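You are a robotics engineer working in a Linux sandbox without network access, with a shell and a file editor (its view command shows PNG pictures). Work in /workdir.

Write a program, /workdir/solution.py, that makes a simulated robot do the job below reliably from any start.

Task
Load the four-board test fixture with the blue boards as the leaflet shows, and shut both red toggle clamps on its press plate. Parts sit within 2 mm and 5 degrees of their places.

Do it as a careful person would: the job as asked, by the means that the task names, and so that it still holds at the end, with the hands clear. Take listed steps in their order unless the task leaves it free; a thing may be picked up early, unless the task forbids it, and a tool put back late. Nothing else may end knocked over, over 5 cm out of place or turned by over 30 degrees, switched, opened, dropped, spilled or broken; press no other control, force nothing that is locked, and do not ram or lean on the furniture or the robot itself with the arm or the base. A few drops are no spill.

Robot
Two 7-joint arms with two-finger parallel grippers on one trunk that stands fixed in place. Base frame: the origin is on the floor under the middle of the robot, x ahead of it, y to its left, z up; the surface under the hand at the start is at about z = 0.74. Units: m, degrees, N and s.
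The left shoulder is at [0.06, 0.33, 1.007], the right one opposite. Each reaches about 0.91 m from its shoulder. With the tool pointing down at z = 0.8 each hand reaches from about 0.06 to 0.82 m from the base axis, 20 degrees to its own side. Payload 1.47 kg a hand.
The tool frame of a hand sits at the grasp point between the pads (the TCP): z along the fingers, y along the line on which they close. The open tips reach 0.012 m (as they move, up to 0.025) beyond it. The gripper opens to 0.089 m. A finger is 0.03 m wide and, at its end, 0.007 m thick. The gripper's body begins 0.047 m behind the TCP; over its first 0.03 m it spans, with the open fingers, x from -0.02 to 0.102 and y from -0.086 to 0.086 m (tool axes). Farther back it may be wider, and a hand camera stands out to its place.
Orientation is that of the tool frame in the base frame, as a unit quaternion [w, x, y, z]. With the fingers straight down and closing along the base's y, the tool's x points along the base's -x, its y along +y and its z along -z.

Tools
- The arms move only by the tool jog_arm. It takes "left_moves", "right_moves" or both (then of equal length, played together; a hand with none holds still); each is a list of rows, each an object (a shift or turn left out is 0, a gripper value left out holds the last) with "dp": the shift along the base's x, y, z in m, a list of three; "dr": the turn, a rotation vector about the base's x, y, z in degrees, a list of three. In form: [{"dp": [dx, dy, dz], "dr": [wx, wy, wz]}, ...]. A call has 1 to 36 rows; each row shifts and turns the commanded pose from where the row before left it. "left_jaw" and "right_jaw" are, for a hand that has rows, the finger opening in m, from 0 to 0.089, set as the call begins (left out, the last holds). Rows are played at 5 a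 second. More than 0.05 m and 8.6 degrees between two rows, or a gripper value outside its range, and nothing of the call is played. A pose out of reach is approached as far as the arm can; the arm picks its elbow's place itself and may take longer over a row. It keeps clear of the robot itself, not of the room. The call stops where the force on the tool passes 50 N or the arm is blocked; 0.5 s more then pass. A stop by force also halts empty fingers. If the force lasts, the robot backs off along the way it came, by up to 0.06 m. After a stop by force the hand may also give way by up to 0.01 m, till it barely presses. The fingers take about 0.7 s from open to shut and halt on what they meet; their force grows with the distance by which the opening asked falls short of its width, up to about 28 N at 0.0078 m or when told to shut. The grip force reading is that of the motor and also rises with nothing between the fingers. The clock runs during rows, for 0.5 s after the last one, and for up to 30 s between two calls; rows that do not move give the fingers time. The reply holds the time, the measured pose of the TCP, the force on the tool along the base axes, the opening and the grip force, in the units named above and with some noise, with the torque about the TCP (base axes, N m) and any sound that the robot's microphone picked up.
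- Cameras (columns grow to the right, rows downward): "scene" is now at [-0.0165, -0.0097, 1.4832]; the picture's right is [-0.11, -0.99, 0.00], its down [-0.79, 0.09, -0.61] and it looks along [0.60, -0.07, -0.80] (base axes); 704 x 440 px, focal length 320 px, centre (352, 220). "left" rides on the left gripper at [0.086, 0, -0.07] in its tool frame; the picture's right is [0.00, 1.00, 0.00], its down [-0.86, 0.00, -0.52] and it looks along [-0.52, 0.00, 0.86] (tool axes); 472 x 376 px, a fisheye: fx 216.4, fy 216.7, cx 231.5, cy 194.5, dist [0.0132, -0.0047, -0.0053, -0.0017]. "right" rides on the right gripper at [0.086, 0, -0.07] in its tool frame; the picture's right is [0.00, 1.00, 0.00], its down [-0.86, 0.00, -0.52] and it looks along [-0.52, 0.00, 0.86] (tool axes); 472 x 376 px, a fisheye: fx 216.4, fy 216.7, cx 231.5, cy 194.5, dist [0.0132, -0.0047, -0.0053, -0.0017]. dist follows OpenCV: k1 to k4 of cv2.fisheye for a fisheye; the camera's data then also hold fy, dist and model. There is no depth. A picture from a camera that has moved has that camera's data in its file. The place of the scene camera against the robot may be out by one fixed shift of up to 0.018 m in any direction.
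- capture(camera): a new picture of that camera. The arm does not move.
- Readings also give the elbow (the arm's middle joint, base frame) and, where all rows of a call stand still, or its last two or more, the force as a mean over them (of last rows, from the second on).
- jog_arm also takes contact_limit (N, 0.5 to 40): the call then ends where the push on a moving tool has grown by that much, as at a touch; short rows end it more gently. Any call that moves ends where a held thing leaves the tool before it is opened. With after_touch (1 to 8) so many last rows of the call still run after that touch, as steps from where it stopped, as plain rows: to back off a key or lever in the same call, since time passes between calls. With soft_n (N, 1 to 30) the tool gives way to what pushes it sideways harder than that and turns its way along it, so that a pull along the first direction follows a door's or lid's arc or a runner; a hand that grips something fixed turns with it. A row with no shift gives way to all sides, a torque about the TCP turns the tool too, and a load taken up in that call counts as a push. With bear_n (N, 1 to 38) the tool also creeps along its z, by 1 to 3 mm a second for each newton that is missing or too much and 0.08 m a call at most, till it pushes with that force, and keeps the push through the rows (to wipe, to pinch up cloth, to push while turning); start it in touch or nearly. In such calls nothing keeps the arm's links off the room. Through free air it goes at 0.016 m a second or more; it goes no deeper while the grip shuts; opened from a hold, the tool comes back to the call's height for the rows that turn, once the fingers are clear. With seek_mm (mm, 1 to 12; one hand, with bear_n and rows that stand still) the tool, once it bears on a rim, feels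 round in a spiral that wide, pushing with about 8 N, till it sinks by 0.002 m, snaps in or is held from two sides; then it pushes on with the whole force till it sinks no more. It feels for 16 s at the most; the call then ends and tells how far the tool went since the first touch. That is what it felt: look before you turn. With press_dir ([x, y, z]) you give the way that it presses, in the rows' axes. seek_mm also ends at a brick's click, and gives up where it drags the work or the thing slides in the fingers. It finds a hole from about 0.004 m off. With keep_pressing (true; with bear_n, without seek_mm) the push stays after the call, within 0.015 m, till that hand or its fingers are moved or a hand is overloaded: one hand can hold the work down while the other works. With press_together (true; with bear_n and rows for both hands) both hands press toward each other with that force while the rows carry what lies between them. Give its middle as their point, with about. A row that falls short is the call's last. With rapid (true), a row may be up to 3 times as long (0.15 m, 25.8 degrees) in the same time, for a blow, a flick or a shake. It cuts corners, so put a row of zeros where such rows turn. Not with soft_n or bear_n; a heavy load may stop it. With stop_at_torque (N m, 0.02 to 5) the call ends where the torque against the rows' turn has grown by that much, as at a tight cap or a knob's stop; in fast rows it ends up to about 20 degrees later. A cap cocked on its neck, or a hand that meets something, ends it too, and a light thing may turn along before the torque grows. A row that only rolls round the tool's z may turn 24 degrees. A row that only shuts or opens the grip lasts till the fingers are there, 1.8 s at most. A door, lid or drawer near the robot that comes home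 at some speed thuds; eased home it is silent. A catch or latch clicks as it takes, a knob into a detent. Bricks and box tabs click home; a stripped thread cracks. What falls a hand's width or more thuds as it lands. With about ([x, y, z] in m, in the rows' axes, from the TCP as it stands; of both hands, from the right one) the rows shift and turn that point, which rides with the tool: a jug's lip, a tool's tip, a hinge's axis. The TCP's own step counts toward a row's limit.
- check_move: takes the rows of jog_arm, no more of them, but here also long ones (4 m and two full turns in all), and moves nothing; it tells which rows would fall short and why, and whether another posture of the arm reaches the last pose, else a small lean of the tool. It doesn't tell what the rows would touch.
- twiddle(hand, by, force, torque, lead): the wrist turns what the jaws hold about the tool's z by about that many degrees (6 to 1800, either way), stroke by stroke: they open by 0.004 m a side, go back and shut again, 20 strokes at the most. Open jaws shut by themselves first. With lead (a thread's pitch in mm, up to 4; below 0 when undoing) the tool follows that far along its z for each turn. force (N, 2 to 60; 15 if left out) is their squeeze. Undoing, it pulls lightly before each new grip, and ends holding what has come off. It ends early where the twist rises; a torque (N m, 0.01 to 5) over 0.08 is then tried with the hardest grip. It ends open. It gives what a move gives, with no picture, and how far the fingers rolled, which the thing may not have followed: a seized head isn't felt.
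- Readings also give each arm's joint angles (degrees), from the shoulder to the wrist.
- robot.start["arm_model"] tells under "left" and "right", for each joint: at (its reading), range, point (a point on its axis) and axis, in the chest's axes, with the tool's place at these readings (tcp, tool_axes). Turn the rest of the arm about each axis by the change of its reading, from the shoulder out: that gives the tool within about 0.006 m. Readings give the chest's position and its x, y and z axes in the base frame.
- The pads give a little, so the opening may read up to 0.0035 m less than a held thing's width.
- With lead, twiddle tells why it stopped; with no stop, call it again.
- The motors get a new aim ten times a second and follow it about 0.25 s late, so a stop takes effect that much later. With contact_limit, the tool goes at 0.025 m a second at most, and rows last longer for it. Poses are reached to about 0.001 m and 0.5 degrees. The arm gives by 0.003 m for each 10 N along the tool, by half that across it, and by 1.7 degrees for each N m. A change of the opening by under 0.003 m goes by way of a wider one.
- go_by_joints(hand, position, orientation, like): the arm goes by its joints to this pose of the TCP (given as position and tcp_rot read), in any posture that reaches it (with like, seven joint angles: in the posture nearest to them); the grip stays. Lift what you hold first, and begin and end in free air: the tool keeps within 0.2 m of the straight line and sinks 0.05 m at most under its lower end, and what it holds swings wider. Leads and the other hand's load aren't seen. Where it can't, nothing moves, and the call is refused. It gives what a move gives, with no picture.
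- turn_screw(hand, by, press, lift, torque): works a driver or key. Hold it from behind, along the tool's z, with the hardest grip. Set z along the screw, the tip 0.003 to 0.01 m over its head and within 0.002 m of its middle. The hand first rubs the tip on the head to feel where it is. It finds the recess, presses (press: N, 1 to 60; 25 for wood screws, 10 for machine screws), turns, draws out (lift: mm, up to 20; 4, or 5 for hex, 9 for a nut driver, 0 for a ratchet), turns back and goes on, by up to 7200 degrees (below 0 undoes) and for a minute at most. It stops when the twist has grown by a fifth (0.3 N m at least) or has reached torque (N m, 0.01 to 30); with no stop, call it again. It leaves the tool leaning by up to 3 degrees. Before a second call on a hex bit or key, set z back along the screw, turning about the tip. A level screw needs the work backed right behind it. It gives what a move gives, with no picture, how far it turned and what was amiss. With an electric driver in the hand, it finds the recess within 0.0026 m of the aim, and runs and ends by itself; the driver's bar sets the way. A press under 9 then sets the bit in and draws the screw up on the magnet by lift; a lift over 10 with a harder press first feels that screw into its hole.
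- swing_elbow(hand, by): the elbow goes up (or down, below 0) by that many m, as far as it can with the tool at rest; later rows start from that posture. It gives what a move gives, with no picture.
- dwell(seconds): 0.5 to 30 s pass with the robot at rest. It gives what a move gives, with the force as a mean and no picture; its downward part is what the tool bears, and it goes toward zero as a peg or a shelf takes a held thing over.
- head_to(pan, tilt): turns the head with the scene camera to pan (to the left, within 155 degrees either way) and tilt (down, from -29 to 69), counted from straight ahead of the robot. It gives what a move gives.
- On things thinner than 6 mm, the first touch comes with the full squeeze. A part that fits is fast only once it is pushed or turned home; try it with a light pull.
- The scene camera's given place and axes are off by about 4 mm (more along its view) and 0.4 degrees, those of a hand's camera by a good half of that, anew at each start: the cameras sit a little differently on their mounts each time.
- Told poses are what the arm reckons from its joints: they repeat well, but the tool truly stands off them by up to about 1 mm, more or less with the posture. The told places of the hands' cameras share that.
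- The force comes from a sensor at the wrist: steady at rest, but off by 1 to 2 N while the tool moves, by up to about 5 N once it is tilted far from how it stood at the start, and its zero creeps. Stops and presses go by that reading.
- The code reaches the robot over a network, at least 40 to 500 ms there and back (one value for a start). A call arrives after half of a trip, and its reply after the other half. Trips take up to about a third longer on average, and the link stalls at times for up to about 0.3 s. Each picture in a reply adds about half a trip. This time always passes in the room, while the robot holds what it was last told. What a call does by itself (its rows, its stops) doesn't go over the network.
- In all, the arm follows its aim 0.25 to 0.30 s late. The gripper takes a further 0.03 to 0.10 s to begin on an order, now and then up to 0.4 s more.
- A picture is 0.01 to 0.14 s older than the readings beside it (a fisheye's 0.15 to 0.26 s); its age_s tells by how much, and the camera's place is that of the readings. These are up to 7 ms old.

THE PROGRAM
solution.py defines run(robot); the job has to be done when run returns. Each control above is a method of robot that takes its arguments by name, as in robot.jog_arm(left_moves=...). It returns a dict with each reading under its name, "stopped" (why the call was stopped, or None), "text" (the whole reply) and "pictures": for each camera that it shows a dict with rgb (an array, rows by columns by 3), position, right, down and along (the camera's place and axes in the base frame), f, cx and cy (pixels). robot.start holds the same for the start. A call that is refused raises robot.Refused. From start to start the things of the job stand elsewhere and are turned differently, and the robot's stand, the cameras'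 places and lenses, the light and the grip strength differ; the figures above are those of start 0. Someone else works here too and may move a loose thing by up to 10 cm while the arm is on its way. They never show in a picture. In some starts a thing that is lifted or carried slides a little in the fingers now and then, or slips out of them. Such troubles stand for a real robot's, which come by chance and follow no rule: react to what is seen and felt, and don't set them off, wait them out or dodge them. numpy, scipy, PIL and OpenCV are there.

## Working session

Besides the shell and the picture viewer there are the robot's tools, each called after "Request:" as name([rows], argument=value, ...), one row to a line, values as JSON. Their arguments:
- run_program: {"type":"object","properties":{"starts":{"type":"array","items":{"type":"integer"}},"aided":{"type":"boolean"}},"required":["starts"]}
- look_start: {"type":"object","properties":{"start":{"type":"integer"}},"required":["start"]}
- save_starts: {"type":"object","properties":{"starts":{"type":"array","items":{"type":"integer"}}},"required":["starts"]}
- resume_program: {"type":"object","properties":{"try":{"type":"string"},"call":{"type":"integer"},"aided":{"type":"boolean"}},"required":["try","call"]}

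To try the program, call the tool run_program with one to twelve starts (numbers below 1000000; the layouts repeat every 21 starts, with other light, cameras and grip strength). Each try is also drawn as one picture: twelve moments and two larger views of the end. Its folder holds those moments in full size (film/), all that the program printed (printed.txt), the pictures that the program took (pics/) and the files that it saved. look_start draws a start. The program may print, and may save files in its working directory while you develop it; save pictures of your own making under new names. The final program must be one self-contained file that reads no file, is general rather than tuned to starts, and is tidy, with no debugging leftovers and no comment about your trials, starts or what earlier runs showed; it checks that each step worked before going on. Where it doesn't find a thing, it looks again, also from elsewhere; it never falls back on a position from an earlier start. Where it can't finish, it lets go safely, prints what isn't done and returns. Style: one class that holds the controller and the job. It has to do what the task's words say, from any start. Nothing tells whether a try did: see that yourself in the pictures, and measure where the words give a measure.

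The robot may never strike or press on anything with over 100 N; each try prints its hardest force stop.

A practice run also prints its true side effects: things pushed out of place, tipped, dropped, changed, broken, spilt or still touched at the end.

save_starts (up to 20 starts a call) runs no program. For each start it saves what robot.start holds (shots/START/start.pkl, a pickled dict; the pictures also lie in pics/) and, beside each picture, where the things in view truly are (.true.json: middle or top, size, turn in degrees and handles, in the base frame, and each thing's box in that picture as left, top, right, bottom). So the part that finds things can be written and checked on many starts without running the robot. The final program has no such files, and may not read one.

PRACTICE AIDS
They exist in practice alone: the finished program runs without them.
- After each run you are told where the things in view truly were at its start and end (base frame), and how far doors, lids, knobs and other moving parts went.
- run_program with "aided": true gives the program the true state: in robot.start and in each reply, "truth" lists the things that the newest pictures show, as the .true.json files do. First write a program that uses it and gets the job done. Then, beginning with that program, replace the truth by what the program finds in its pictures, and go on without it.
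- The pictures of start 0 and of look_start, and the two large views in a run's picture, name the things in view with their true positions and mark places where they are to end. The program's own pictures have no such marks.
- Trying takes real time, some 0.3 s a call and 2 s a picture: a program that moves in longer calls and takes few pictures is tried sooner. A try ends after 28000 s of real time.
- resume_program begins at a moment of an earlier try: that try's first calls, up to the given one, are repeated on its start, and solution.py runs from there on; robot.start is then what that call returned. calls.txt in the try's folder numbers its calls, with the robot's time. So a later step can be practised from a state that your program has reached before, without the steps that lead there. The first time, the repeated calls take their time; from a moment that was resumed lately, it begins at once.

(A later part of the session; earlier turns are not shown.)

```bash
cd /workdir; sed -n 520,830p src/f_job.py
```

```text
                raise RuntimeError('there is no place from which to look at the fixture')
            seen += [thing for thing in things if self.check_seat(thing, views[-1])]
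            things = [thing for thing in things if thing.seat is None or all(thing is not other for other in seen)]
        for thing in things:
            if all(thing is not other for other in seen):
                self.lose(thing)

    def inspect(self):
        """Checks anew what is in the fixture; a press plate that lies on it amiss is laid aside first."""
        for plate in filter(self.on_fixture, self.known(PLATE)):
            if gap(plate.frame, self.fixture @ PLATE.seats[0])[0] < 0.006:
                self.confirm_seats([plate])
            if plate.seat is None and self.known(PLATE) and not self.shift_to(plate, self.free_spots(plate)[:60:4]):
                self.lose(plate)
                raise RuntimeError('there is no way to grasp the press plate')
        if not self.lost and not any(map(self.on_fixture, self.known(PLATE))):
            self.confirm_seats([thing for thing in self.known(NEST) + self.known(BOARD) if any(
                gap(thing.frame, self.fixture @ seat)[0] < 0.005 for seat in thing.model.seats)])
        self.inspected = not self.lost

    # ---- planning a grasp

    def holds(self, hand, model, frames, offsets, usable=True):
        """The tool's poses for each pose, grasp and spin of the part, and what each costs the arm over the offsets."""
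        tools = np.array([[[frame @ spin @ grasp.tool for spin in model.spins] for grasp in model.grasps]
                          for frame in frames])
        flat = tools.reshape(-1, 4, 4)
        slant = np.degrees(np.arccos(np.clip(-flat[:, 2, 2], -1, 1)))
        tips = [[(x * 0.015, y * (grasp.opening / 2 + 0.007), finger_reach(grasp.opening), 1)
                 for x in SIDES for y in SIDES] for grasp in model.grasps]
        above = np.einsum('fgsk,gtk->fgst', tools[..., 2, :], tips).min(3) > self.fixture[2, 3] - FIXTURE_HEIGHT
        strain = np.where((slant < 66) & (above & usable).ravel(), 0, np.inf)
        for offset in (np.zeros(3), *offsets):
            able = np.isfinite(strain)
            if able.any():
                further = solve(self.arm(hand), shift(*self.fixture[:3, :3] @ offset) @ flat[able])[1]
                strain[able] = np.maximum(strain[able], further)
        return tools, (strain + (slant / 50) ** 2).reshape(tools.shape[:3])

    def plan(self, thing, goals, entry):
        """The best hand and grasp for taking the thing to one of the goals; None if there is none."""
        model, options, best = thing.model, [], None
        for hand in HANDS:
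            room = self.room(hand, thing)
            takes, take_cost = self.holds(hand, model, [thing.frame], [HOVER * UP])
            gives, give_cost = self.holds(hand, model, goals, entry, np.isfinite(take_cost.min(2, keepdims=True)))
            costs = take_cost.min(2) + give_cost.min(2) + [grasp.cost for grasp in model.grasps]
            costs += 0.4 * (hand != self.hand)
            for g, k in np.argwhere(np.isfinite(costs)):
                options.append(SimpleNamespace(
                    cost=costs[g, k], hand=hand, room=room, goal=g, thing=thing, grasp=model.grasps[k],
                    takes=(takes[0, k], take_cost[0, k]), gives=(gives[g, k], give_cost[g, k])))
        for option in sorted(options, key=lambda option: option.cost):
            if best and option.cost >= best.cost:
                break
            self.detail(option, thing, entry)
            if (option.cost < (best.cost if best else np.inf)
                    and self.way(option.hand, option.exit[-1], option.before, option.grasp.width, thing, option.in_hand)
                    and self.way(option.hand, self.tool(option.hand), option.above, option.grasp.opening)):
                best = option
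        return best

    def detail(self, option, thing, entry):
        """Chooses an option's poses at both ends, and adds to its cost for coming near other things."""
        model, body, room = thing.model, gripper(option.grasp.opening), option.room
        steps = [shift(*self.fixture[:3, :3] @ offset) for offset in entry]

        def easiest(tools, strains, steps):
            spares = [min(clearance(step @ tool, body, room) for step in steps) if np.isfinite(strain) else 0
                      for tool, strain in zip(tools, strains)]
            costs = strains - strains.min() + [tightness(spare) for spare in spares]
            option.cost += costs.min()
            return tools[costs.argmin()]

        option.take = easiest(*option.takes, [shift(), shift(z=HOVER / 2)] if model is POST else [shift()])
        option.give = easiest(*option.gives, [shift(), *steps])
        option.before, option.in_hand = steps[0] @ option.give, inverse(option.grasp.tool)
        option.cost += (gap(self.tool(option.hand), option.take)[1] + gap(option.take, option.give)[1]) / 400
        if not np.isfinite(option.cost):
            return
        x, y, _ = apply(inverse(self.fixture), thing.frame[:3, 3])
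        between_clamps = (model is NEST or model is PLATE) and abs(x) < 0.02 and y > -0.085
        if between_clamps or (model is POST and lean(thing.frame) < 45):
            way = UP
        else:
            loaded = gripper(option.grasp.opening, placed(option.in_hand, model.bulk))
            exits = gentle_exits(option.take, option.grasp.opening, placed(option.take @ option.in_hand, model.bulk))
            way, spare = way_out(option.take, loaded, room, HOVER, exits)
            option.cost += min(tightness(spare), 3) + 0.3 * np.linalg.norm(way[:2])
        option.cost += tightness(way_out(option.take, body, room, HOVER, [way])[1])
        option.above = shift(*way * HOVER) @ option.take
        option.exit = [option.above]
        if between_clamps:
            front, over = (self.fixture @ model.seats[0] @ shift(*offset) for offset in model.entry)
            raised = shift(z=max(0, over[2, 3] - thing.frame[2, 3]) / 2) @ thing.frame
            option.exit = [frame @ inverse(option.in_hand) for frame in (raised, over @ shift(y=min(y, 0)), front)]
            option.cost += solve(self.arm(option.hand), option.exit)[1].max()

    # ---- picking and placing

    def relocate(self, thing):
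        """Measures a loose thing anew from close by; a tilted one may show better from other sides."""
        views, changes = [self.capture()], [turn('z', a) for a in (-4, 0, 4, 176, 180, 184)]
        frame = self.measure(thing, views, LOOSE, 0.01, changes)
        if frame is None and lean(thing.frame) > 8:
            tool, opening = self.aims[self.hand], self.width()
            views += self.look_round(thing.frame[:3, 3], 0.25, 30, [self.hand])
            frame = self.measure(thing, views[1:] or views, LOOSE, 0.01, changes)
            if frame is not None:
                self.travel(tool, min(opening, WIDE))
        if frame is None:
            self.lose(thing)
            self.spot(views[0], [thing.model])
            raise RuntimeError(f'the {thing.model.name} is no longer where it was')
        lowest = underside(frame, solid(thing.model.bulk))
        thing.frame = shift(z=max(0, self.fixture[2, 3] - FIXTURE_HEIGHT - lowest)) @ frame

    def pick(self, plan):
        """Goes over the thing and takes it up; False if it lies too differently for the plan."""
        thing, name = plan.thing, plan.thing.model.name
        thing.frame = plan.take @ plan.in_hand
        self.use(plan.hand)
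        self.travel(plan.above, plan.grasp.opening)
        if thing.model is not POST:
            self.relocate(thing)
        take = thing.frame @ inverse(plan.in_hand)
        above = take @ inverse(plan.take) @ plan.above
        if (gap(take, plan.take)[0] > 0.012 or gap(take, plan.take)[1] > 8
                or clearance(take, gripper(plan.grasp.opening), self.room(self.hand, thing)) < 0.0005):
            return False
        if self.move(blend(take, above, 0.75), take, step=0.005, contact_limit=6):
            if gap(self.tool(), take)[0] > 0.004:
                self.move(above)
                self.lose(thing)
                raise RuntimeError(f'the fingers met something on the way to the {name}')
            self.move(shift(z=0.0015) @ self.tool())
        self.set_jaw(0 if plan.grasp.width < 0.03 else plan.grasp.width - 0.012)
        if not -0.0045 < self.width() - plan.grasp.width < 0.0025:
            self.set_jaw(plan.grasp.opening)
            self.move(above)
            self.lose(thing)
            raise RuntimeError(f'the fingers missed the {name}')
        thing.in_hand = inverse(self.tool()) @ thing.frame
        thing.in_hand[1, 3] = plan.in_hand[1, 3]
        thing.grasp, thing.seat, self.held = plan.grasp, None, thing
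        amend = plan.in_hand @ inverse(thing.in_hand)
        way_off = [above] if len(plan.exit) == 1 else [tool @ amend for tool in plan.exit]
        if self.move(*way_off, step=0.005, contact_limit=20):
            self.move(take, step=0.005, contact_limit=8)
            self.release()
            raise RuntimeError(f'the {name} is stuck')
        if thing.model is POST and lean(thing.frame) > 45 and plan.grasp.width < POST_LENGTH:
            self.look_at_post_end()
        return True

    def look_at_held(self):
        """A picture, and from it how the held thing sits in the fingers, in which it may have slid and swung."""
        thing, view = self.held, self.capture()
        if thing.model is not POST:
            changes = [inverse(thing.frame) @ shift(z=-sag) @ self.tool() @ turn('y', swing) @ thing.in_hand
                       for sag in (0, 0.005, 0.01, 0.015) for swing in (-6, 0, 6)]
            frame = self.measure(thing, [view], IN_HAND, 0.005, changes)
            if frame is not None:
                thing.frame, thing.in_hand = frame, inverse(self.tool()) @ frame
        return view

    def look_at_post_end(self):
        """Sees how a post that was taken up lying sits in the fingers, and which of its ends shows."""
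        thing, view = self.held, self.capture()
        pinch = shift(z=apply(inverse(thing.in_hand), finger_reach(0) * UP)[2])
        guesses = [thing.frame @ pinch @ turn('x', skew) @ inverse(pinch) @ shift(z=slide)
                   for skew in range(-6, 7, 2) for slide in np.linspace(-0.012, 0.012, 17)]
        best = max((settle(POST, [guess @ flip for guess in guesses], [view], 1e-4, PINCHED, (), 4, (3, 2, 2, 1.5))
                    for flip in (shift(), END_FOR_END)), key=lambda found: found.count)
        if best.quality > 0.55:
            thing.frame, thing.in_hand = best.frame, inverse(self.tool()) @ best.frame

    def look_at_post_swing(self, seat):
        """Holds the post over a plain part of the fixture and sees how far it has swung in the fingers."""
        thing, plain = self.held, self.fixture @ shift(0.55 * BUSHES[seat][0], 0.045, 0.012)
        self.move(self.tool_for(plain), step=0.005, contact_limit=6)
        view = self.capture()
        thing.in_hand = inverse(self.tool()) @ swung_post(thing.frame, view)

    def aim(self, seat):
        """The pose of the held thing's seat, measured along with the thing in one picture."""
        return self.tool_for(self.seats_in(self.held.model, self.look_at_held())[seat]) @ self.held.in_hand

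    def tool_for(self, goal):
        """The tool's pose that brings the held thing to this pose; a post may stand turned any way."""
        if self.held.model is POST:
            goal = goal @ turn('z', heading(inverse(goal) @ self.tool() @ self.held.in_hand))
        return goal @ inverse(self.held.in_hand)

    def hovering(self, goal, stage=-1):
        """The tool's pose at a stage of the held thing's way in to the goal."""
        return self.tool_for(goal @ shift(*self.held.model.entry[stage]))

    def lower(self, goal):
        """Lowers the held thing to the goal; whether it went home. A post that lands early has slid by that much."""
        thing = self.held
        step, force = (0.0012, 8) if thing.model is POST else (0.003, 6)
        self.move(self.tool_for(goal @ shift(z=-0.0007)), step=step, contact_limit=force)
        self.look_at_held()
        short = thing.frame[2, 3] - goal[2, 3]
        if thing.model is POST:
            if short < 0.005 or self.held_by_bush():
                return True
            thing.in_hand = thing.in_hand @ shift(z=min(0, BUSH_DEPTH - short))
            return False
        return short < (0.0045 if thing.model is BOARD else 0.0025)

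    def held_by_bush(self):
        """Whether the post is held from the side: if it has slid in the fingers, it is home early."""
        down = self.tool()
        raised = shift(z=0.003) @ down
        self.move(raised)
        before = self.force()
        stopped = self.move(raised @ shift(y=0.004), step=0.001, contact_limit=4)
        inside = bool(stopped or (before - self.force()) @ raised[:3, 1] > 2)
        self.move(raised, *[down] * inside, step=0.003)
        return inside

    def centre(self, goal):
        """Slides the held thing, which is home but has some play, to the middle of its seat."""
        before = self.force()
        for _ in range(5):
            miss = (goal - self.tool() @ self.held.in_hand)[:2, 3]
            if np.linalg.norm(miss) < 0.0004 or np.linalg.norm((self.force() - before)[:2]) > 5:
                break
            self.move(shift(*miss) @ self.aims[self.hand], contact_limit=8)

    def place(self, plan, seat):
        """Lines the held thing up over its seat, lowers it home and lets go."""
        thing, model = plan.thing, plan.thing.model
        self.travel(plan.before @ plan.in_hand @ inverse(thing.in_hand))
        goal = self.aim(seat)
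        lined_up = not self.move(self.hovering(goal, 0), self.hovering(goal), step=0.005, contact_limit=8)
        for trial in TRIALS if lined_up else ():
            goal = self.aim(seat)
            self.trim()
            self.move(self.hovering(goal @ trial), step=0.005, contact_limit=8)
            if self.lower(goal @ trial):
                return self.leave_post(seat) if model is POST else self.leave_part(goal)
            self.move(self.hovering(goal @ trial), step=0.01)
            if model is POST:
                self.look_at_post_swing(seat)
                self.move(self.hovering(goal @ trial), step=0.005, contact_limit=8)
        self.move(self.hovering(goal, 0), step=0.01)
        raise RuntimeError(f'the {model.name} does not go home')

    def leave_post(self, seat):
        """Lets go of a post that is home, and checks that it stands in its bush."""
        post = self.held
        self.release()
        post.frame, post.seat = self.fixture @ POST.seats[seat], seat
        if not (self.shows_post(post, self.capture())
                or self.shows_post(post, self.look_at(post_middle(post.frame), 0.2, [self.hand], slant=40))):
            self.lose(post)
            raise RuntimeError('the guide post was not seen in its bush')

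    def leave_part(self, goal):
        """Lets go of a part that is home and checks how it sits; the plate is centred anew if it is seen to be off."""
        thing = self.held
        for more_tries in (thing.model is PLATE, thing.model is PLATE, False):
            if thing.model is not BOARD:
                self.centre(goal)
            grip = self.tool()
            self.release()
            shown = self.check_seat(thing, self.capture())
            if not (more_tries and shown and 0.0009 < np.linalg.norm((thing.frame - goal)[:2, 3]) < 0.004):
                break
            self.move(grip, step=0.005, contact_limit=6)
            self.set_jaw(0)
            thing.in_hand, thing.seat, self.held = inverse(self.tool()) @ thing.frame, None, thing
        if thing.seat is None:
            raise RuntimeError(f'the {thing.model.name} was not seen to sit right')

    def release(self):
        """Opens the fingers a little and lifts them off."""
        thing, self.held = self.held, None
        thing.frame = self.tool() @ thing.in_hand
        self.set_jaw(thing.grasp.opening)
        tool, opening = self.tool(), thing.grasp.opening
        exits = gentle_exits(tool, opening, placed(thing.frame, thing.model.bulk), open_exits(self.arm(), tool))
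        way = way_out(tool, gripper(opening), self.room(self.hand, thing), HOVER, exits)[0]
        self.move(shift(*way * HOVER) @ self.aims[self.hand], step=0.015)

    def free_spots(self, thing, rests=None):
        """Poses on the bench where the thing would lie clear of everything and in the open, the nearest first."""
        room = solid(placed(self.fixture, STATION[1:]) + self.clamps() + self.bulks(thing))
        body = solid(placed(shift(), thing.model.bulk, 0.025), wire=True)
        rests = rests or [min(thing.model.rests, key=lambda rest: abs(lean(rest) - lean(thing.frame)))]
        spots = [self.fixture @ shift(x, y, -FIXTURE_HEIGHT) @ turn('z', angle) @ rest for rest in rests
                 for x in np.arange(-0.48, 0.43, 0.06) for y in np.arange(-0.3, 0.01, 0.06)
                 for angle in range(0, 360, 45)]
        spots.sort(key=lambda spot: gap(spot, thing.frame)[0] + gap(spot, thing.frame)[1] / 1500)
        return [spot for spot in spots if all(clearance(shift(z=z) @ spot, body, room) > 0 for z in (0, 0.07))]

    def lay(self, spot):
        """Lays the held thing on this spot of the bench."""
        self.travel(shift(z=0.025) @ spot @ inverse(self.held.in_hand))
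        self.look_at_held()
        self.move(self.tool_for(shift(z=-0.001) @ spot), step=0.003, contact_limit=5)
        self.release()

    def put_down(self):
        """Lays the held thing on the nearest free spot that the hand can reach, else on what is under it."""
        thing, body = self.held, gripper(self.held.grasp.opening)
        thing.frame, room = self.tool() @ thing.in_hand, self.room(self.hand)
        for spot in self.free_spots(thing)[:200]:
```

```bash
cd /workdir; sed -n 830,1106p src/f_job.py
```

```text
        for spot in self.free_spots(thing)[:200]:
            tool = self.tool_for(spot)
            if (np.isfinite(solve(self.arm(), [tool])[1][0]) and clearance(tool, body, room) > 0.002
                    and self.way(self.hand, self.tool(), shift(z=0.025) @ tool, self.width(), thing, thing.in_hand)):
                return self.lay(tool @ thing.in_hand)
        self.move(shift(z=BENCH_HEIGHT - thing.frame[2, 3]) @ self.tool(), step=0.005, contact_limit=5)
        return self.release()

    def shift_to(self, thing, spots):
        """Moves the thing to one of these spots on the bench; False if there is no way to grasp it."""
        for _ in range(3):
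            plan = self.plan(thing, spots, [(0, 0, 0.025)]) if spots else None
            if plan is None:
                break
            if self.pick(plan):
                self.lay(plan.give @ plan.in_hand)
                return True
        return False

    def make_room(self, thing):
        """Lays aside the nearest loose part that may keep the fingers from the thing; False if there is none."""
        body = solid(placed(thing.frame, thing.model.bulk), wire=True)

        def apart(model, frame):
            return clearance(shift(), body, solid(placed(frame, model.bulk), wire=True))

        loose = [other for other in self.things if other is not thing and other.seat is None
                 and any(other.model is model for model in PARTS) and apart(other.model, other.frame) < 0.05]
        for other in sorted(loose, key=lambda other: apart(other.model, other.frame)):
            spots = [spot for spot in self.free_spots(other) if apart(other.model, spot) > 0.07]
            if self.shift_to(other, spots[:90:4]):
                return True
        return False

    def slides(self, thing, middle):
        """The shortest shifts over what the thing lies on that take it into the open, one for each free direction."""
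        body, level, result = solid(thing.model.bulk, wire=True), self.ground(middle)[2], []
        walls = [wall for wall in placed(self.fixture, STATION) if wall[0][2, 3] + wall[1][2] > level + 0.001]
        room = solid(walls + self.clamps() + self.bulks(thing))
        for angle in range(0, 360, 45):
            for slide in np.outer(np.arange(0.02, 0.45, 0.01), (self.fixture @ turn('z', angle))[:3, 0]):
                spare = clearance(shift(*slide) @ thing.frame, body, room)
                if spare < -0.004 or abs(self.ground(middle + slide)[2] - level) > 0.01:
                    break
                if spare > 0.025:
                    result.append(slide)
                    break
        return sorted(result, key=np.linalg.norm)

    def push_clear(self, thing):
        """Pushes a thing into the open with shut fingers; False if there is no way to."""
        corners, body = apply(thing.frame, solid(thing.model.bulk).points[:3].T), gripper(0)
        middle = corners.mean(0)
        for slide, hand in product(self.slides(thing, middle), HANDS):
            room, arm = self.room(hand, thing), self.arm(hand)
            starts = pushing_poses(corners, unit(slide), self.ground(middle)[2])
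            slide = slide + 0.015 * unit(slide)
            strains = np.maximum(solve(arm, starts)[1], solve(arm, shift(*slide) @ starts)[1])
            for start in starts[np.isfinite(strains)]:
                above = shift(z=HOVER) @ start
                way = [shift(*slide * part) @ start for part in np.linspace(0, 1, 30)]
                if (all(clearance(tool, body, room) > 0.0015 for tool in way + [above, shift(*slide) @ above])
                        and self.way(hand, self.tool(hand), above, 0)):
                    self.use(hand)
                    self.set_jaw(0)
                    self.travel(above)
                    if not self.move(start, step=0.005, contact_limit=5):
                        self.move(way[-1], step=0.005, contact_limit=8)
                        thing.frame = shift(*(self.tool() - start)[:2, 3]) @ thing.frame
                        self.move(shift(*-0.005 * unit(slide)) @ self.tool())
                    self.move(shift(z=HOVER) @ self.tool())
                    return True
        return False

    def shift_nearer(self, thing, goals):
        """Lays a thing that no single grasp can bring to its seat on a spot from where one can; False if it cannot."""
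        was, spots = thing.frame, []
        for spot in self.free_spots(thing)[:400:3]:
            thing.frame = spot
            onward = self.plan(thing, goals, thing.model.entry)
            if onward:
                spots.append((onward.cost, spot))
            if len(spots) == 24:
                break
        thing.frame = was
        least = min((cost for cost, _ in spots), default=0)
        return any(self.shift_to(thing, [spot for cost, spot in spots if cost < most])
                   for most in (least + 1.2, np.inf))

    def install(self, model):
        """Brings one more part of this kind to a free seat; one that lies on the fixture goes first."""
        free = [k for k in range(len(model.seats)) if all(thing.seat != k for thing in self.known(model))]
        free = free[:1] if model is POST else free
        goals = [self.fixture @ model.seats[k] for k in free]
        loose = [thing for thing in self.known(model) if thing.seat is None]
        loose = list(filter(self.on_fixture, loose)) or loose
        if not loose:
            raise RuntimeError(f'no {model.name} was found')
        for _ in range(3):
            plans = [plan for plan in (self.plan(thing, goals, model.entry) for thing in loose) if plan]
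            if not plans:
                break
            plan = min(plans, key=lambda plan: plan.cost)
            if self.pick(plan):
                self.place(plan, free[plan.goal])
                return
            loose = [plan.thing]
        self.rearrange(loose[0], goals)

    def rearrange(self, thing, goals):
        """Brings a thing that cannot be taken straight to its seat into a better pose.

        A board that lies upside down is stood on an edge, leaning so that it drops the right way up.
        """
        if thing.model is BOARD and lean(thing.frame) > 45:
            goals = self.free_spots(thing, BOARD.tipped)[:1400:7]
            if self.shift_to(thing, goals):
                self.lose(thing)
                return
        if not self.shift_nearer(thing, goals):
            freed = self.make_room(thing) or self.push_clear(thing)
            self.lose(thing)
            if not freed:
                raise RuntimeError(f'there is no way to grasp the {thing.model.name}')

    # ---- the clamps

    def lever_angle(self, side, view):
        """How far open the view shows the clamp's lever; None if it does not show."""
        fits = [fit(LEVER, self.fixture @ lever_frame(side, angle), [view], (0.001, 0.001, 0.001, 1, 8, 0.01))
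                for angle in range(0, 70, 6)]
        best = max(fits, key=lambda found: found.count)
        return self.swing_of(side, best.frame) if best.count >= 12 else None

    def swing_of(self, side, frame):
        """The angle of a lever whose grip is at this pose."""
        x, _, z = apply(inverse(self.fixture @ lever_frame(side, 0)) @ frame, 0.068 * UP)
        return np.degrees(np.arctan2(x, z))

    def arc(self, side, grasp, first, last, step=2.5):
        """The tool's poses as it swings a lever from one angle to another."""
        angles = np.linspace(first, last, int(abs(last - first) / step) + 2)
        return [self.fixture @ lever_frame(side, angle) @ grasp.tool for angle in angles]

    def plan_lever(self, side):
        options = []
        for hand in HANDS:
            room = self.room(hand, lever=side)
            for grasp in LEVER.grasps:
                ends = self.arc(side, grasp, self.levers[side], -4, 90)
                strain = solve(self.arm(hand), ends + [tool @ shift(z=-HOVER) for tool in ends])[1].max()
                cost = strain + tightness(clearance(ends[0], gripper(grasp.opening), room))
                options.append((cost + sum((180 - lean(tool)) ** 2 for tool in ends) / 4000, hand, grasp, ends[0]))
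        for cost, hand, grasp, take in sorted(options, key=lambda option: option[0]):
            if np.isfinite(cost) and self.way(hand, self.tool(hand), take @ shift(z=-HOVER), grasp.opening):
                return hand, grasp
        raise RuntimeError('a clamp is out of reach')

    def shut(self, side):
        """Takes the clamp's lever between the fingers and swings it upright, till it clicks and is at its stop."""
        hand, grasp = self.plan_lever(side)
        self.use(hand)
        take, *swing = self.arc(side, grasp, self.levers[side], min(self.levers[side], 8))
        self.travel(take @ shift(z=-HOVER), grasp.opening)
        self.heard, reached = '', None
        if not self.move(take, step=0.005, contact_limit=6):
            self.set_jaw(0)
            if abs(self.width() - grasp.width) < 0.004 and not self.play(swing, contact_limit=30):
                for force in (12, 25):
                    angle = self.swing_of(side, self.aims[hand] @ inverse(grasp.tool))
                    self.play(self.arc(side, grasp, angle, -12, 1.5), contact_limit=force)
                    reached = self.swing_of(side, self.tool() @ inverse(grasp.tool))
                    if 'click' in self.heard:
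                        break
                self.move(self.arc(side, grasp, reached + 1, reached + 1)[0])
            self.set_jaw(grasp.opening)
        self.move(self.aims[hand] @ shift(z=-HOVER), step=0.015)
        seen = self.lever_angle(side, self.capture())
        if reached is None or not ('click' in self.heard or reached < -3):
            self.levers[side] = max(1, next(angle for angle in (reached, seen, self.levers[side]) if angle is not None))
            raise RuntimeError('a clamp did not shut')
        self.levers[side] = 0

    # ---- the job

    def survey(self):
        """Parks both hands, finds the fixture, and learns how each hand's camera sits."""
        self.use(None)
        if self.fixture is None:
            for hand in HANDS:
                self.reset_posture(hand)
            self.find_fixture()
            self.find_leaflet([self.head_view])
        for hand, models in (('left', [NEST]), ('right', [HOLDER, PLATE, BOARD])):
            if hand not in self.fixture_by:
                self.overviews[hand] = self.calibrate(hand)
                self.find_leaflet(self.overviews[hand])
                for view in self.overviews[hand]:
                    self.spot(view)
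                for model in models:
                    self.search(model)

    def survey_posts(self):
        """Measures the posts in their holder from three sides; the pictures later show where one has fallen."""
        holder = self.known(HOLDER)[0]
        views = self.look_round(blend(holder.frame, self.fixture @ POST.seats[1], 0.35)[:3, 3], 0.24, 35, ['right'])
        found = views and settle(HOLDER, [holder.frame], views, 0.012, STANDING, self.clamps())
        if not found or found.quality < 0.5:
            self.things = [thing for thing in self.things if thing.model not in (HOLDER, POST)]
            raise RuntimeError('the post holder does not show clearly')
        holder.frame = found.frame
        for post, socket in zip(self.known(POST), SOCKETS):
            post.frame = fit(POST, holder.frame @ socket, views, UPRIGHT, blockers=self.screens(post)).frame
        self.references = views + self.overviews['right']
        self.surveyed = [(thing.model, thing.frame) for thing in self.things]

    def unfinished(self):
        """The kinds of parts that are not all in their seats, in the leaflet's order."""
        return [model for model in PARTS if sum(thing.seat is not None for thing in self.known(model)) < model.count]

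    def step(self):
        """Does the next thing that is to be done; False if nothing is left."""
        model = next(iter(self.unfinished()), None)
        missing = next(filter(self.missing, PARTS), None)
        if self.held:
            self.put_down()
        elif len(self.fixture_by) < len(HANDS):
            self.survey()
        elif self.known(HOLDER) and not self.references:
            self.survey_posts()
        elif missing:
            if missing is POST and self.known(HOLDER):
                self.search_post()
            else:
                self.search(HOLDER if missing is POST else missing)
            if self.missing(missing):
                raise RuntimeError(f'a {missing.name} was not found')
        elif not self.inspected:
            self.inspect()
        elif model:
            self.install(model)
            self.inspected = model is not BOARD or self.unfinished()[0] is BOARD
        elif any(self.levers.values()):
            self.shut(max(SIDES, key=lambda side: (self.levers[side] > 0, HANDS[side > 0] == self.hand)))
        else:
            self.use(None)
            return False
        return True

    def run(self):
        troubles = 0
        for _ in range(MOST_STEPS):
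            try:
                if not self.step():
                    return print('The fixture is loaded and both clamps are shut.')
            except RuntimeError as trouble:
                print(f'Trouble: {trouble}.')
                self.inspected = self.fixture is None or not self.unfinished()
                troubles += 1
                if troubles == MOST_TROUBLES or len(self.searched) > MOST_SEARCH_VIEWS:
                    break
        return self.give_up()

    def give_up(self):
        try:
            if self.held:
                self.put_down()
            self.use(None)
        except RuntimeError as trouble:
            print(f'Trouble: {trouble}.')
        left = [f'{model.name} not in place' for model in self.unfinished()]
        left += [f'{HANDS[side > 0]} clamp not shut' for side, angle in self.levers.items() if angle]
        print('Not done:', '; '.join(left or ['hands not parked']))


def run(robot):
    FixtureLoader(robot).run()
```

```bash
cd /workdir; cat src/c_models.py; cat dev/lib.py; cat dev/build.sh; cat dev/mk132.py
```

```text
# ------------------------------------------------------------------ the parts
# Each part has x along its length, y toward the back of the fixture and its origin in the middle of its underside;
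# the fixture's origin is in the middle of its top.

LIGHT, BLUE, BROWN, GOLD = np.array([(0.8, 0.8, 0.8), (-1.5, -1.5, 3), (3, -3, 0), (2, 2, -4)], float)
CLEAR, GREY, RED, ANY = np.array([(0, -7, 7), (4, -3, 0), (3, -1.5, -1.5), (0, 0, 0)], float)
DARK = -LIGHT
SIDES = (-1, 1)
BENCH_HEIGHT, FIXTURE_HEIGHT = 0.74, 0.042
FIXTURE_TOP = BENCH_HEIGHT + FIXTURE_HEIGHT
BUSHES = [(side * 0.106, 0.052) for side in SIDES]
SLOTS = [(side * 0.052, row * 0.031) for row in (1, -1) for side in SIDES]
SLOT_HEIGHT = 0.011
POST_LENGTH, BUSH_DEPTH = 0.0725, 0.0175
END_FOR_END = shift(z=POST_LENGTH) @ turn('x', 180)
SOCKETS = [shift(side * 0.025, 0, 0.004) for side in SIDES]
CLAMP_PIVOT, CLAMP_OPEN = (0.135, 0.045), 58.0


def grasps(roll, width, opening, low, high, tilts, cost=0.0):
    """Ways to pinch an upright body in a part's middle between two heights, as tool poses in the part's frame."""
    pad = np.array([(x, 0, finger_reach(width) - z) for x in np.linspace(-0.015, 0.015, 31)
                    for z in np.linspace(0, 0.04, 41)])
    result = []
    for side in (0, 180):
        for tilt in tilts:
            spin = turn('z', roll + side) @ turn('y', 180 + tilt)
            touch = apply(spin, pad)
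            rise = low - touch[:, 2].min()
            x, y, _ = touch[touch[:, 2] + rise < high].mean(0)
            result.append(SimpleNamespace(tool=shift(-x, -y, rise) @ spin, width=width, opening=opening, cost=cost))
    return result


def rim_grasps(roll, width, length):
    """Ways to pinch a card by two of its edges from its underside, as tool poses in its frame."""
    result = []
    for side in (0, 180):
        for tilt in range(-90, 91, 15):
            along = (0.02 - length / 2) * np.sin(np.radians(tilt))
            bite = 0.003 + 0.006 * np.cos(np.radians(tilt)) ** 2
            tool = turn('z', roll + side) @ shift(along) @ turn('y', tilt) @ shift(z=bite - finger_reach(width))
            result.append(SimpleNamespace(tool=tool, width=width, opening=width + 0.016, cost=2))
    return result


def fixture_model():
    edges = [rectangle((x - 0.002, x + 0.002), (y - 0.002, y + 0.002), 0, GOLD, 0.01)[::2]
             for x in 0.008 * (np.arange(16) - 7.5) for y in (-0.008, 0, 0.008)]
    edges.append(rectangle(0.1588, 0.0838, 0, GREY, 0.008))
    solids = []
    for side, (x, y) in zip(SIDES, BUSHES):
        inner, outer, half, top = side * 0.1236, side * 0.162, 0.0197, 0.0375
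        solids += [box((inner, outer), half, (0, top)), box((inner, side * 0.21), 0.012, (top, 0.11))]
        edges += [circle(x, y, 0, 0.009, GOLD, 16), circle(x, y, 0, 0.0048, DARK, 16),
                  line((inner, -half, 0), (inner, half, 0), (-side, 0, 0), -UP, DARK, True)]
        for end in SIDES:
            foot, face = (inner, end * half, 0), (0, end, 0)
            edges += [line(foot, (inner, end * half, top), (-side, 0, 0), face, DARK, True),
                      line(foot, (side * 0.155, end * half, 0), face, -UP, DARK, True)]
    return SimpleNamespace(name='fixture', edges=np.vstack(edges), solids=solids)


def leaflet_model():
    slope = turn('x', -30)
    face, rise = -slope[:3, 1], slope[:3, 2]
    corners = [np.array([side * 0.21, 0, 0.005]) for side in SIDES]
    edges = [line(*corners, face, -rise, LIGHT, False, 0.01)]
    edges += [line(corner, corner + 0.17 * rise, face, (side, 0, 0), LIGHT, False, 0.005)
              for side, corner in zip(SIDES, corners)]
    return SimpleNamespace(name='leaflet', edges=np.vstack(edges), solids=[],
                           bulk=placed(shift(z=0.005) @ slope, [box(0.213, (-0.002, 0.1), (-0.006, 0.31))]))


def holder_model():
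    body = box(0.045, 0.016, (0, 0.0192))
    posts = [box((side * 0.019, side * 0.031), 0.006, (0, 0.077)) for side in SIDES]
    return SimpleNamespace(name='post holder', edges=outline(body, DARK), solids=[body] + posts, count=1, mark=0.015,
                           bulk=[body, box(0.061, 0.009, (0, 0.006))], turns=range(0, 180, 6))


def post_along(middle, way):
    """The pose of a post with its middle here and its tip this way; its x points down as far as it can."""
    across = unit(np.cross(way, (1e-6, 0, -1)))
    return pose(middle - way * POST_LENGTH / 2, np.c_[np.cross(across, way), across, way])


def post_middle(frame):
    return apply(frame, POST_LENGTH / 2 * UP)


def post_model():
    edges = turned([(0, 0.0004), (0.0048, 0.0004), (0.0048, 0.066), (0.0022, POST_LENGTH), (0, POST_LENGTH)], ANY)
    lying = post_along(0.005 * UP, np.array([1.0, 0, 0]))
    sideways = {-0.03: [0], -0.015: (0, 15, 30), 0.0: (0, 15, 30), 0.021: (0, 15, 30, 38, 45), 0.03: [0]}
    flat = [(shift(x), grasp) for x, tilts in sideways.items()
            for grasp in grasps(0, 0.01, 0.028, 0.0013, 0.006, tilts, cost=1 + 20 * abs(x))]
    flat += [(shift(y=y), grasp) for y, tilts in ((-0.01, [0]), (0, range(-30, 31, 15)), (0.01, [0]))
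             for grasp in grasps(90, POST_LENGTH, 0.087, 0.0013, 0.0075, tilts, cost=2.5)]
    for offset, grasp in flat:
        grasp.tool = inverse(lying) @ offset @ grasp.tool
    return SimpleNamespace(
        name='guide post', edges=edges, solids=[], bulk=[box(0.005, 0.005, (0, POST_LENGTH))], count=2,
        grasps=grasps(0, 0.010, 0.026, 0.043, 0.068, range(-48, 49, 6))[:17] + [grasp for _, grasp in flat],
        spins=[turn('z', angle) for angle in range(0, 360, 15)], rests=[shift(), lying],
        seats=[shift(x, y, -BUSH_DEPTH) for x, y in BUSHES],
        entry=[(0, 0, BUSH_DEPTH + 0.03), (0, 0, BUSH_DEPTH + 0.021)])


def nest_model():
    grip = box(0.0055, 0.0253, (0.005, 0.025))
    edges = [rectangle(0.12, 0.07, 0.005, BROWN, 0.008), outline(grip, 0.5 * DARK - 0.7 * BROWN),
             rectangle(0.0202, (-0.067, -0.057), 0.005, LIGHT)]
    edges += [circle(x, y, 0.005, 0.0051, -BROWN, 16) for x, y in BUSHES]
    edges += [circle(x + i * 0.029, y + j * 0.016, SLOT_HEIGHT, 0.00415, LIGHT)
              for x, y in SLOTS for i in SIDES for j in SIDES]
    return SimpleNamespace(
        name='probe nest', edges=np.vstack(edges), solids=[grip], count=1, mark=0.018, turns=range(0, 360, 4),
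        bulk=[box(0.12, 0.07, (0, 0.005)), box(0.085, 0.051, (0.005, SLOT_HEIGHT)), grip],
        grasps=grasps(90, 0.011, 0.022, 0.009, 0.025, range(-35, 36, 5)), spins=[shift()], rests=[shift()],
        seats=[shift()], entry=[(0, -0.11, 0.068), (0, 0, 0.068)])


def board_model():
    card = box(0.035, 0.022, (0, 0.0016))
    relay, plug = box(0.0119, 0.008, (0.0016, 0.0173)), box(0.0201, (0.0136, 0.0206), (0.0016, 0.0075))
    edges = [rectangle(0.035, 0.022, 0.0016, BLUE, 0.003), outline(relay, 0.5 * DARK - 0.7 * BLUE, 0.003),
             rectangle(0.0201, (0.0136, 0.0206), 0.0075, LIGHT, 0.003), rectangle(0.035, 0.022, 0, BLUE, 0.003, -1)]
    for side in SIDES:
        edges += [circle(side * 0.029, -0.016, 0.0016, 0.0039, 0.6 * GOLD, 16),
                  circle(side * 0.029, -0.016, 0.0016, 0.0022, 1.5 * DARK, 10),
                  circle(side * 0.029, -0.016, 0, 0.002, -BLUE, 6, -1)]
    tilts = range(-42, 43, 7)
    by_relay = grasps(0, 0.016, 0.028, 0.0096, 0.0173, tilts) + grasps(90, 0.0238, 0.036, 0.0096, 0.0173, tilts)
    tipped = [shift(z=half * np.sin(np.radians(angle))) @ turn(axis, side * angle)
              for axis, half, angle in (('y', 0.035, 68), ('x', 0.022, 58)) for side in SIDES]
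    return SimpleNamespace(
        name='board', edges=np.vstack(edges), solids=[relay, plug, card], count=4, mark=0.003, turns=range(0, 360, 10),
        bulk=[card, plug, relay], spins=[shift()], rests=[shift(), shift(z=0.0173) @ turn('x', 180)], tipped=tipped,
        grasps=by_relay + rim_grasps(0, 0.044, 0.07) + rim_grasps(90, 0.07, 0.044),
        seats=[shift(x, y, SLOT_HEIGHT) for x, y in SLOTS], entry=[(0, 0, 0.02), (0, 0, 0.011)])


def plate_model():
    sheet, bar = box(0.1198, 0.0698, (0.027, 0.035)), box(0.0444, 0.0067, (0.0518, 0.0637))
    stems = [box((side * 0.0337, side * 0.0445), 0.0062, (0.035, 0.0518)) for side in SIDES]
    screws = [(side * 0.108, y) for side in SIDES for y in (-0.0558, 0.028)]
    legs = [box((x - 0.004, x + 0.004), (y - 0.004, y + 0.004), (0, 0.027)) for x, y in screws]
    edges = [outline(sheet, CLEAR, 0.008), outline(bar, DARK)] + [outline(stem, DARK) for stem in stems]
    edges += [circle(x, y, 0.0358, 0.0036, ANY, 10) for x, y in screws]
    edges += [circle(x, y, 0.035, 0.00585, ANY, 12) for x, y in BUSHES]
    edges += [circle(x + side * 0.022, y - 0.003, 0.027, 0.0037, 1.5 * LIGHT, 10) for x, y in SLOTS for side in SIDES]
    return SimpleNamespace(
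        name='press plate', edges=np.vstack(edges), solids=[bar] + stems, count=1, mark=0.055, turns=range(0, 360, 4),
        bulk=[sheet, box(0.078, 0.038, (0.0076, 0.027)), *legs, *stems, bar],
        grasps=grasps(0, 0.0134, 0.034, 0.041, 0.0637, range(-35, 36, 5)), spins=[shift()], rests=[shift()],
        seats=[shift(z=0.005)], entry=[(0, -0.11, 0.035), (0, 0, 0.035)])


def lever_model():
    """The red grip of a clamp, with z from its pivot to its end."""
    def edges(eye):
        toward = unit(eye * (1, 1, 0))
        sideways = np.cross(UP, toward)
        return np.vstack([line(0.0068 * side * sideways + 0.05 * UP, 0.0072 * side * sideways + 0.074 * UP, toward,
                               side * sideways, RED, False, 0.002) for side in SIDES])

    return SimpleNamespace(name='clamp lever', edges=edges, solids=[], bulk=[box(0.007, 0.007, (0, 0.081))],
                           grasps=grasps(0, 0.013, 0.032, 0.056, 0.08, range(-50, 51, 10)))


FIXTURE, LEAFLET, HOLDER, LEVER = fixture_model(), leaflet_model(), holder_model(), lever_model()
PARTS = POST, NEST, BOARD, PLATE = post_model(), nest_model(), board_model(), plate_model()


def lever_frame(side, angle):
    """The pose of a clamp's lever in the fixture's frame, opened by this angle."""
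    return turn('z', 90 - 90 * side) @ shift(CLAMP_PIVOT[0], 0, CLAMP_PIVOT[1]) @ turn('y', angle)


def clamp_boxes(side, shut):
    """The clamp without its lever."""
    base = [box((0.1236, 0.162), 0.0197, (0, 0.0375)), box((0.128, 0.158), 0.009, (0.0375, 0.064))]
    if shut:
        bar = [box((0.096, 0.15), 0.006, (0.052, 0.064)), box((0.1, 0.116), 0.008, (0.04, 0.078))]
    else:
        bar = [box((0.139, 0.151), 0.006, (0.05, 0.107)), box((0.122, 0.168), 0.008, (0.087, 0.103))]
    return placed(turn('z', 90 - 90 * side), base + bar)


BENCH = box(0.61, (-0.445, 0.35), (-0.2, -FIXTURE_HEIGHT))
BODY = box(0.161, 0.086, (-FIXTURE_HEIGHT, 0))
CORE = box(0.158, 0.083, (-FIXTURE_HEIGHT, -0.002))
RACK = [box(0.196, (-0.173, -0.117), (-FIXTURE_HEIGHT, -0.039)), box(0.196, (-0.158, -0.132), (-0.039, -0.033))]
LOAD_SPACE = box(0.125, 0.078, (0, 0.1))
FENCE_DISTANCE = 0.61
FENCE, WALL = box((FENCE_DISTANCE, 0.7), 1, 1), box(1, (0.36, 0.5), 1)
STATION = [BENCH, BODY, *RACK, FENCE, WALL, box(0.182, 0.012, (-FIXTURE_HEIGHT, -0.035))]
import sys,pickle,glob,os,time,json; sys.path.insert(0,'/workdir/dev')
for _f in sorted(glob.glob('/workdir/src/*.py')): exec(compile(open(_f).read(),_f,'exec'))
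from cam import save,grid
from base import qmat
np.set_printoptions(precision=4,suppress=True,linewidth=170)
def getview(n,hand,mount=np.eye(4)):
    p=pickle.load(open('runs/'+n+'.pkl','rb')); r=p['reading']
    tool=pose(r[hand+'_position'],qmat(r[hand+'_tcp_rot']))
    v=make_view(p,mount,placed(tool,finger_boxes(r[hand+'_grip_width'])+PALM,0.003)); v.raw=p['rgb']; v.tool=tool; return v
def draw(model,frame,view,sc=3,crop=True,reach=1.5,blockers=(),im=None):
    m=match_edges(model,frame,view,reach,blockers); px=project(view,apply(frame,m.points)); miss=((px-m.pixels)*m.across).sum(1)
    if im is None: im=cv2.resize((255*np.clip(view.rgb*0.5,0,1)**0.8).astype(np.uint8),None,fx=sc,fy=sc,interpolation=cv2.INTER_CUBIC)
    for p,s,d in zip(px,m.strength,miss):
        c=(0,255,0) if s>0.2 and abs(d)<0.8 else (255,255,0) if s>0.2 else (255,0,0)
        cv2.circle(im,tuple(int(round(((a+.5)*sc-.5)*16)) for a in p),14,c,-1,cv2.LINE_AA,4)
    if crop and len(px):
        g=10 if crop is True else crop
        lo=np.maximum((px.min(0)-g)*sc,0).astype(int); hi=((px.max(0)+g)*sc).astype(int); im=im[lo[1]:hi[1],lo[0]:hi[0]]
    return im
def show(f): return f'{np.round(f[:3,3]*1e3,1)} yaw {heading(f):.2f} lean {lean(f):.2f}'
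def wire(view,boxes,sc=2,im=None,col=(0,255,255)):
    if im is None: im=cv2.resize((255*np.clip(view.rgb*0.5,0,1)**0.8).astype(np.uint8),None,fx=sc,fy=sc,interpolation=cv2.INTER_CUBIC)
    for m,h in boxes:
        for i,a in enumerate(CORNERS):
            for b in CORNERS[i+1:]:
                if (a!=b).sum()==1:
                    P=apply(m,(a+np.linspace(0,1,20)[:,None]*(b-a))*h); P=P[apply(inverse(view.frame),P)[:,2]>0.02]
                    if len(P)>1: cv2.polylines(im,[np.clip(((project(view,P)+.5)*sc-.5)*16,-1e6,1e6).astype(np.int32)],False,col,1,cv2.LINE_AA,4)
    return im
def truth(s):
    th={}
    for c in ['scene','left','right']:
        for t in json.load(open(f'/workdir/shots/{s}/pics/000_{c}.true.json'))['things']: th[(t['name'],tuple(t['centre']))]=t
    return list(th.values())
MODELS={m.name:m for m in (FIXTURE,LEAFLET,HOLDER,POST,NEST,BOARD,PLATE,LEVER)}
def rv(run,n):
    d=pickle.load(open(glob.glob(f'/workdir/runs/{run}{"" if "start" in run else "*"}/v{n:03d}.pkl')[0],'rb'))
    v=make_view(d['picture'],d['mount'],d['blockers']); v.raw=d['picture']['rgb']; v.d=d; v.tool=d['tool']; return v
def rfits(run): return pickle.load(open(glob.glob(f'/workdir/runs/{run}{"" if "start" in run else "*"}/fits.pkl')[0],'rb'))
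def overlay(run,n,sc=2):
    v=rv(run,n); im=cv2.resize((255*np.clip(v.rgb*0.5,0,1)**0.8).astype(np.uint8),None,fx=sc,fy=sc,interpolation=cv2.INTER_CUBIC)
    for name,ns,fr,q,bl in rfits(run):
        if ns==[n]: im=draw(MODELS[name],fr,v,sc,False,blockers=bl,im=im)
    cv2.putText(im,str(n),(5,25),0,.8,(255,255,0),2)
    return im
def loader(run,n,start=0,hand=None):
    """A FixtureLoader in the state of saved view n."""
    v=rv(run,n); st=pickle.load(open(f'/workdir/shots/{start}/start.pkl','rb'))
    L=FixtureLoader(SimpleNamespace(start=st)); L.fixture=v.d['fixture']; L.hand=hand or v.d['camera']
    L.things=[SimpleNamespace(model=MODELS[m],frame=f,seat=s) for m,f,s in v.d['things']]
    L.tools={h:PARKING[h] for h in HANDS}
    if v.tool is not None: L.tools[v.d['camera']]=v.tool
    L.tool=lambda hand=None: L.tools[hand or L.hand]
    return L,v
def pv(run,name,mount=np.eye(4),width=0.089):
    """A view from a run's pics folder."""
    from PIL import Image
    p=json.load(open(f'/workdir/runs/{run}/pics/{name}.json')); p['rgb']=np.array(Image.open(f'/workdir/runs/{run}/pics/{name}.png').convert('RGB'))
    v=make_view(p,mount); v.tool=v.told@inverse(CAMERA); v.raw=p['rgb']
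    if 'scene' not in name: v.blockers=placed(v.tool,finger_boxes(width)+PALM,0.0025)
    return v
def pcal(run,names,fixture):
    views=[pv(run,n) for n in names]
    for v in views:
        f=settle(FIXTURE,[fixture@turn('z',a) for a in range(-1,2)],[v],0.012,(0.01,0.01,0.01,0.5,0.5,3),tries=5)
        v.frame=fixture@inverse(f.frame)@v.frame
    m=np.mean([(inverse(v.told)@v.frame)[:3,3] for v in views],0)
    for v in views: v.frame=v.told@pose(m)
    f=fit(FIXTURE,fixture,views,(0.005,0.005,3e-5,0.005,0.005,1),(4,3,3,2,2,1.5),mount_freedom=(0.004,0.004,0.004,0.5,0.5,0.5))
    return f.frame,pose(m)@f.mount,f.quality
def blank(fixture,things,hand,tool,start=0):
    st=pickle.load(open(f'/workdir/shots/{start}/start.pkl','rb'))
    L=FixtureLoader(SimpleNamespace(start=st)); L.fixture=fixture; L.hand=hand
    L.things=[SimpleNamespace(model=m,frame=f,seat=s) for m,f,s in things]
    L.tools={h:PARKING[h] for h in HANDS}; L.tools[hand]=tool
    L.tool=lambda hand=None: L.tools[hand or L.hand]
    return L
#!/bin/bash
cd /workdir
if [ "$1" = final ]; then cat src/*.py > solution.py; else cat src/*.py dev/debug.py $1 > solution.py; fi
python -c "import ast;ast.parse(open('solution.py').read())" && wc -l solution.py
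exec(open('/workdir/dev/lib.py').read())
run='027_start132'; f0=shift(0.688,-0.05,FIXTURE_TOP)@turn('z',-90)
fr,mr,q=pcal(run,['019_right','021_right','024_right'],f0); fl,ml,q2=pcal(run,['008_left','010_left','013_left'],f0); print(q,q2)
L=blank(fr,[],'right',PARKING['right']); L.find_leaflet([pv(run,n,mr) for n in ['019_right','021_right','024_right']])
things=[('leaflet',L.things[0].frame,None),('post holder',shift(0.808,-0.35,0.74)@turn('z',90),None),('press plate',shift(0.535,-0.384,0.74)@turn('z',7),None),('probe nest',fr,0)]+[('guide post',fr@s,k) for k,s in enumerate(POST.seats)]+[('board',fr@s,k) for k,s in enumerate(BOARD.seats) if k]
open('dev/inj_res.py','w').write(f'''

class Resumed(Debug):
    def run(self):
        M={{m.name:m for m in (LEAFLET,HOLDER,*PARTS)}}
        self.mounts.update(left=np.array({ml.tolist()!r}),right=np.array({mr.tolist()!r}))
        self.fixture=np.array({fr.tolist()!r})
        self.fixture_by=dict(right=self.fixture,left=np.array({fl.tolist()!r}))
        self.things=[SimpleNamespace(model=M[m],frame=np.array(f),seat=s) for m,f,s in {[(m,f.tolist(),s) for m,f,s in things]!r}]
        self.head_view=self.capture('scene')
        self.hand='right'
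        self.references=[self.head_view]
        self.inspected=False
        self.lost=[SimpleNamespace(model=BOARD,frame=shift(0.58,-0.17,0.82),seat=None)]
        super().run()
Debug=Resumed
''')
```

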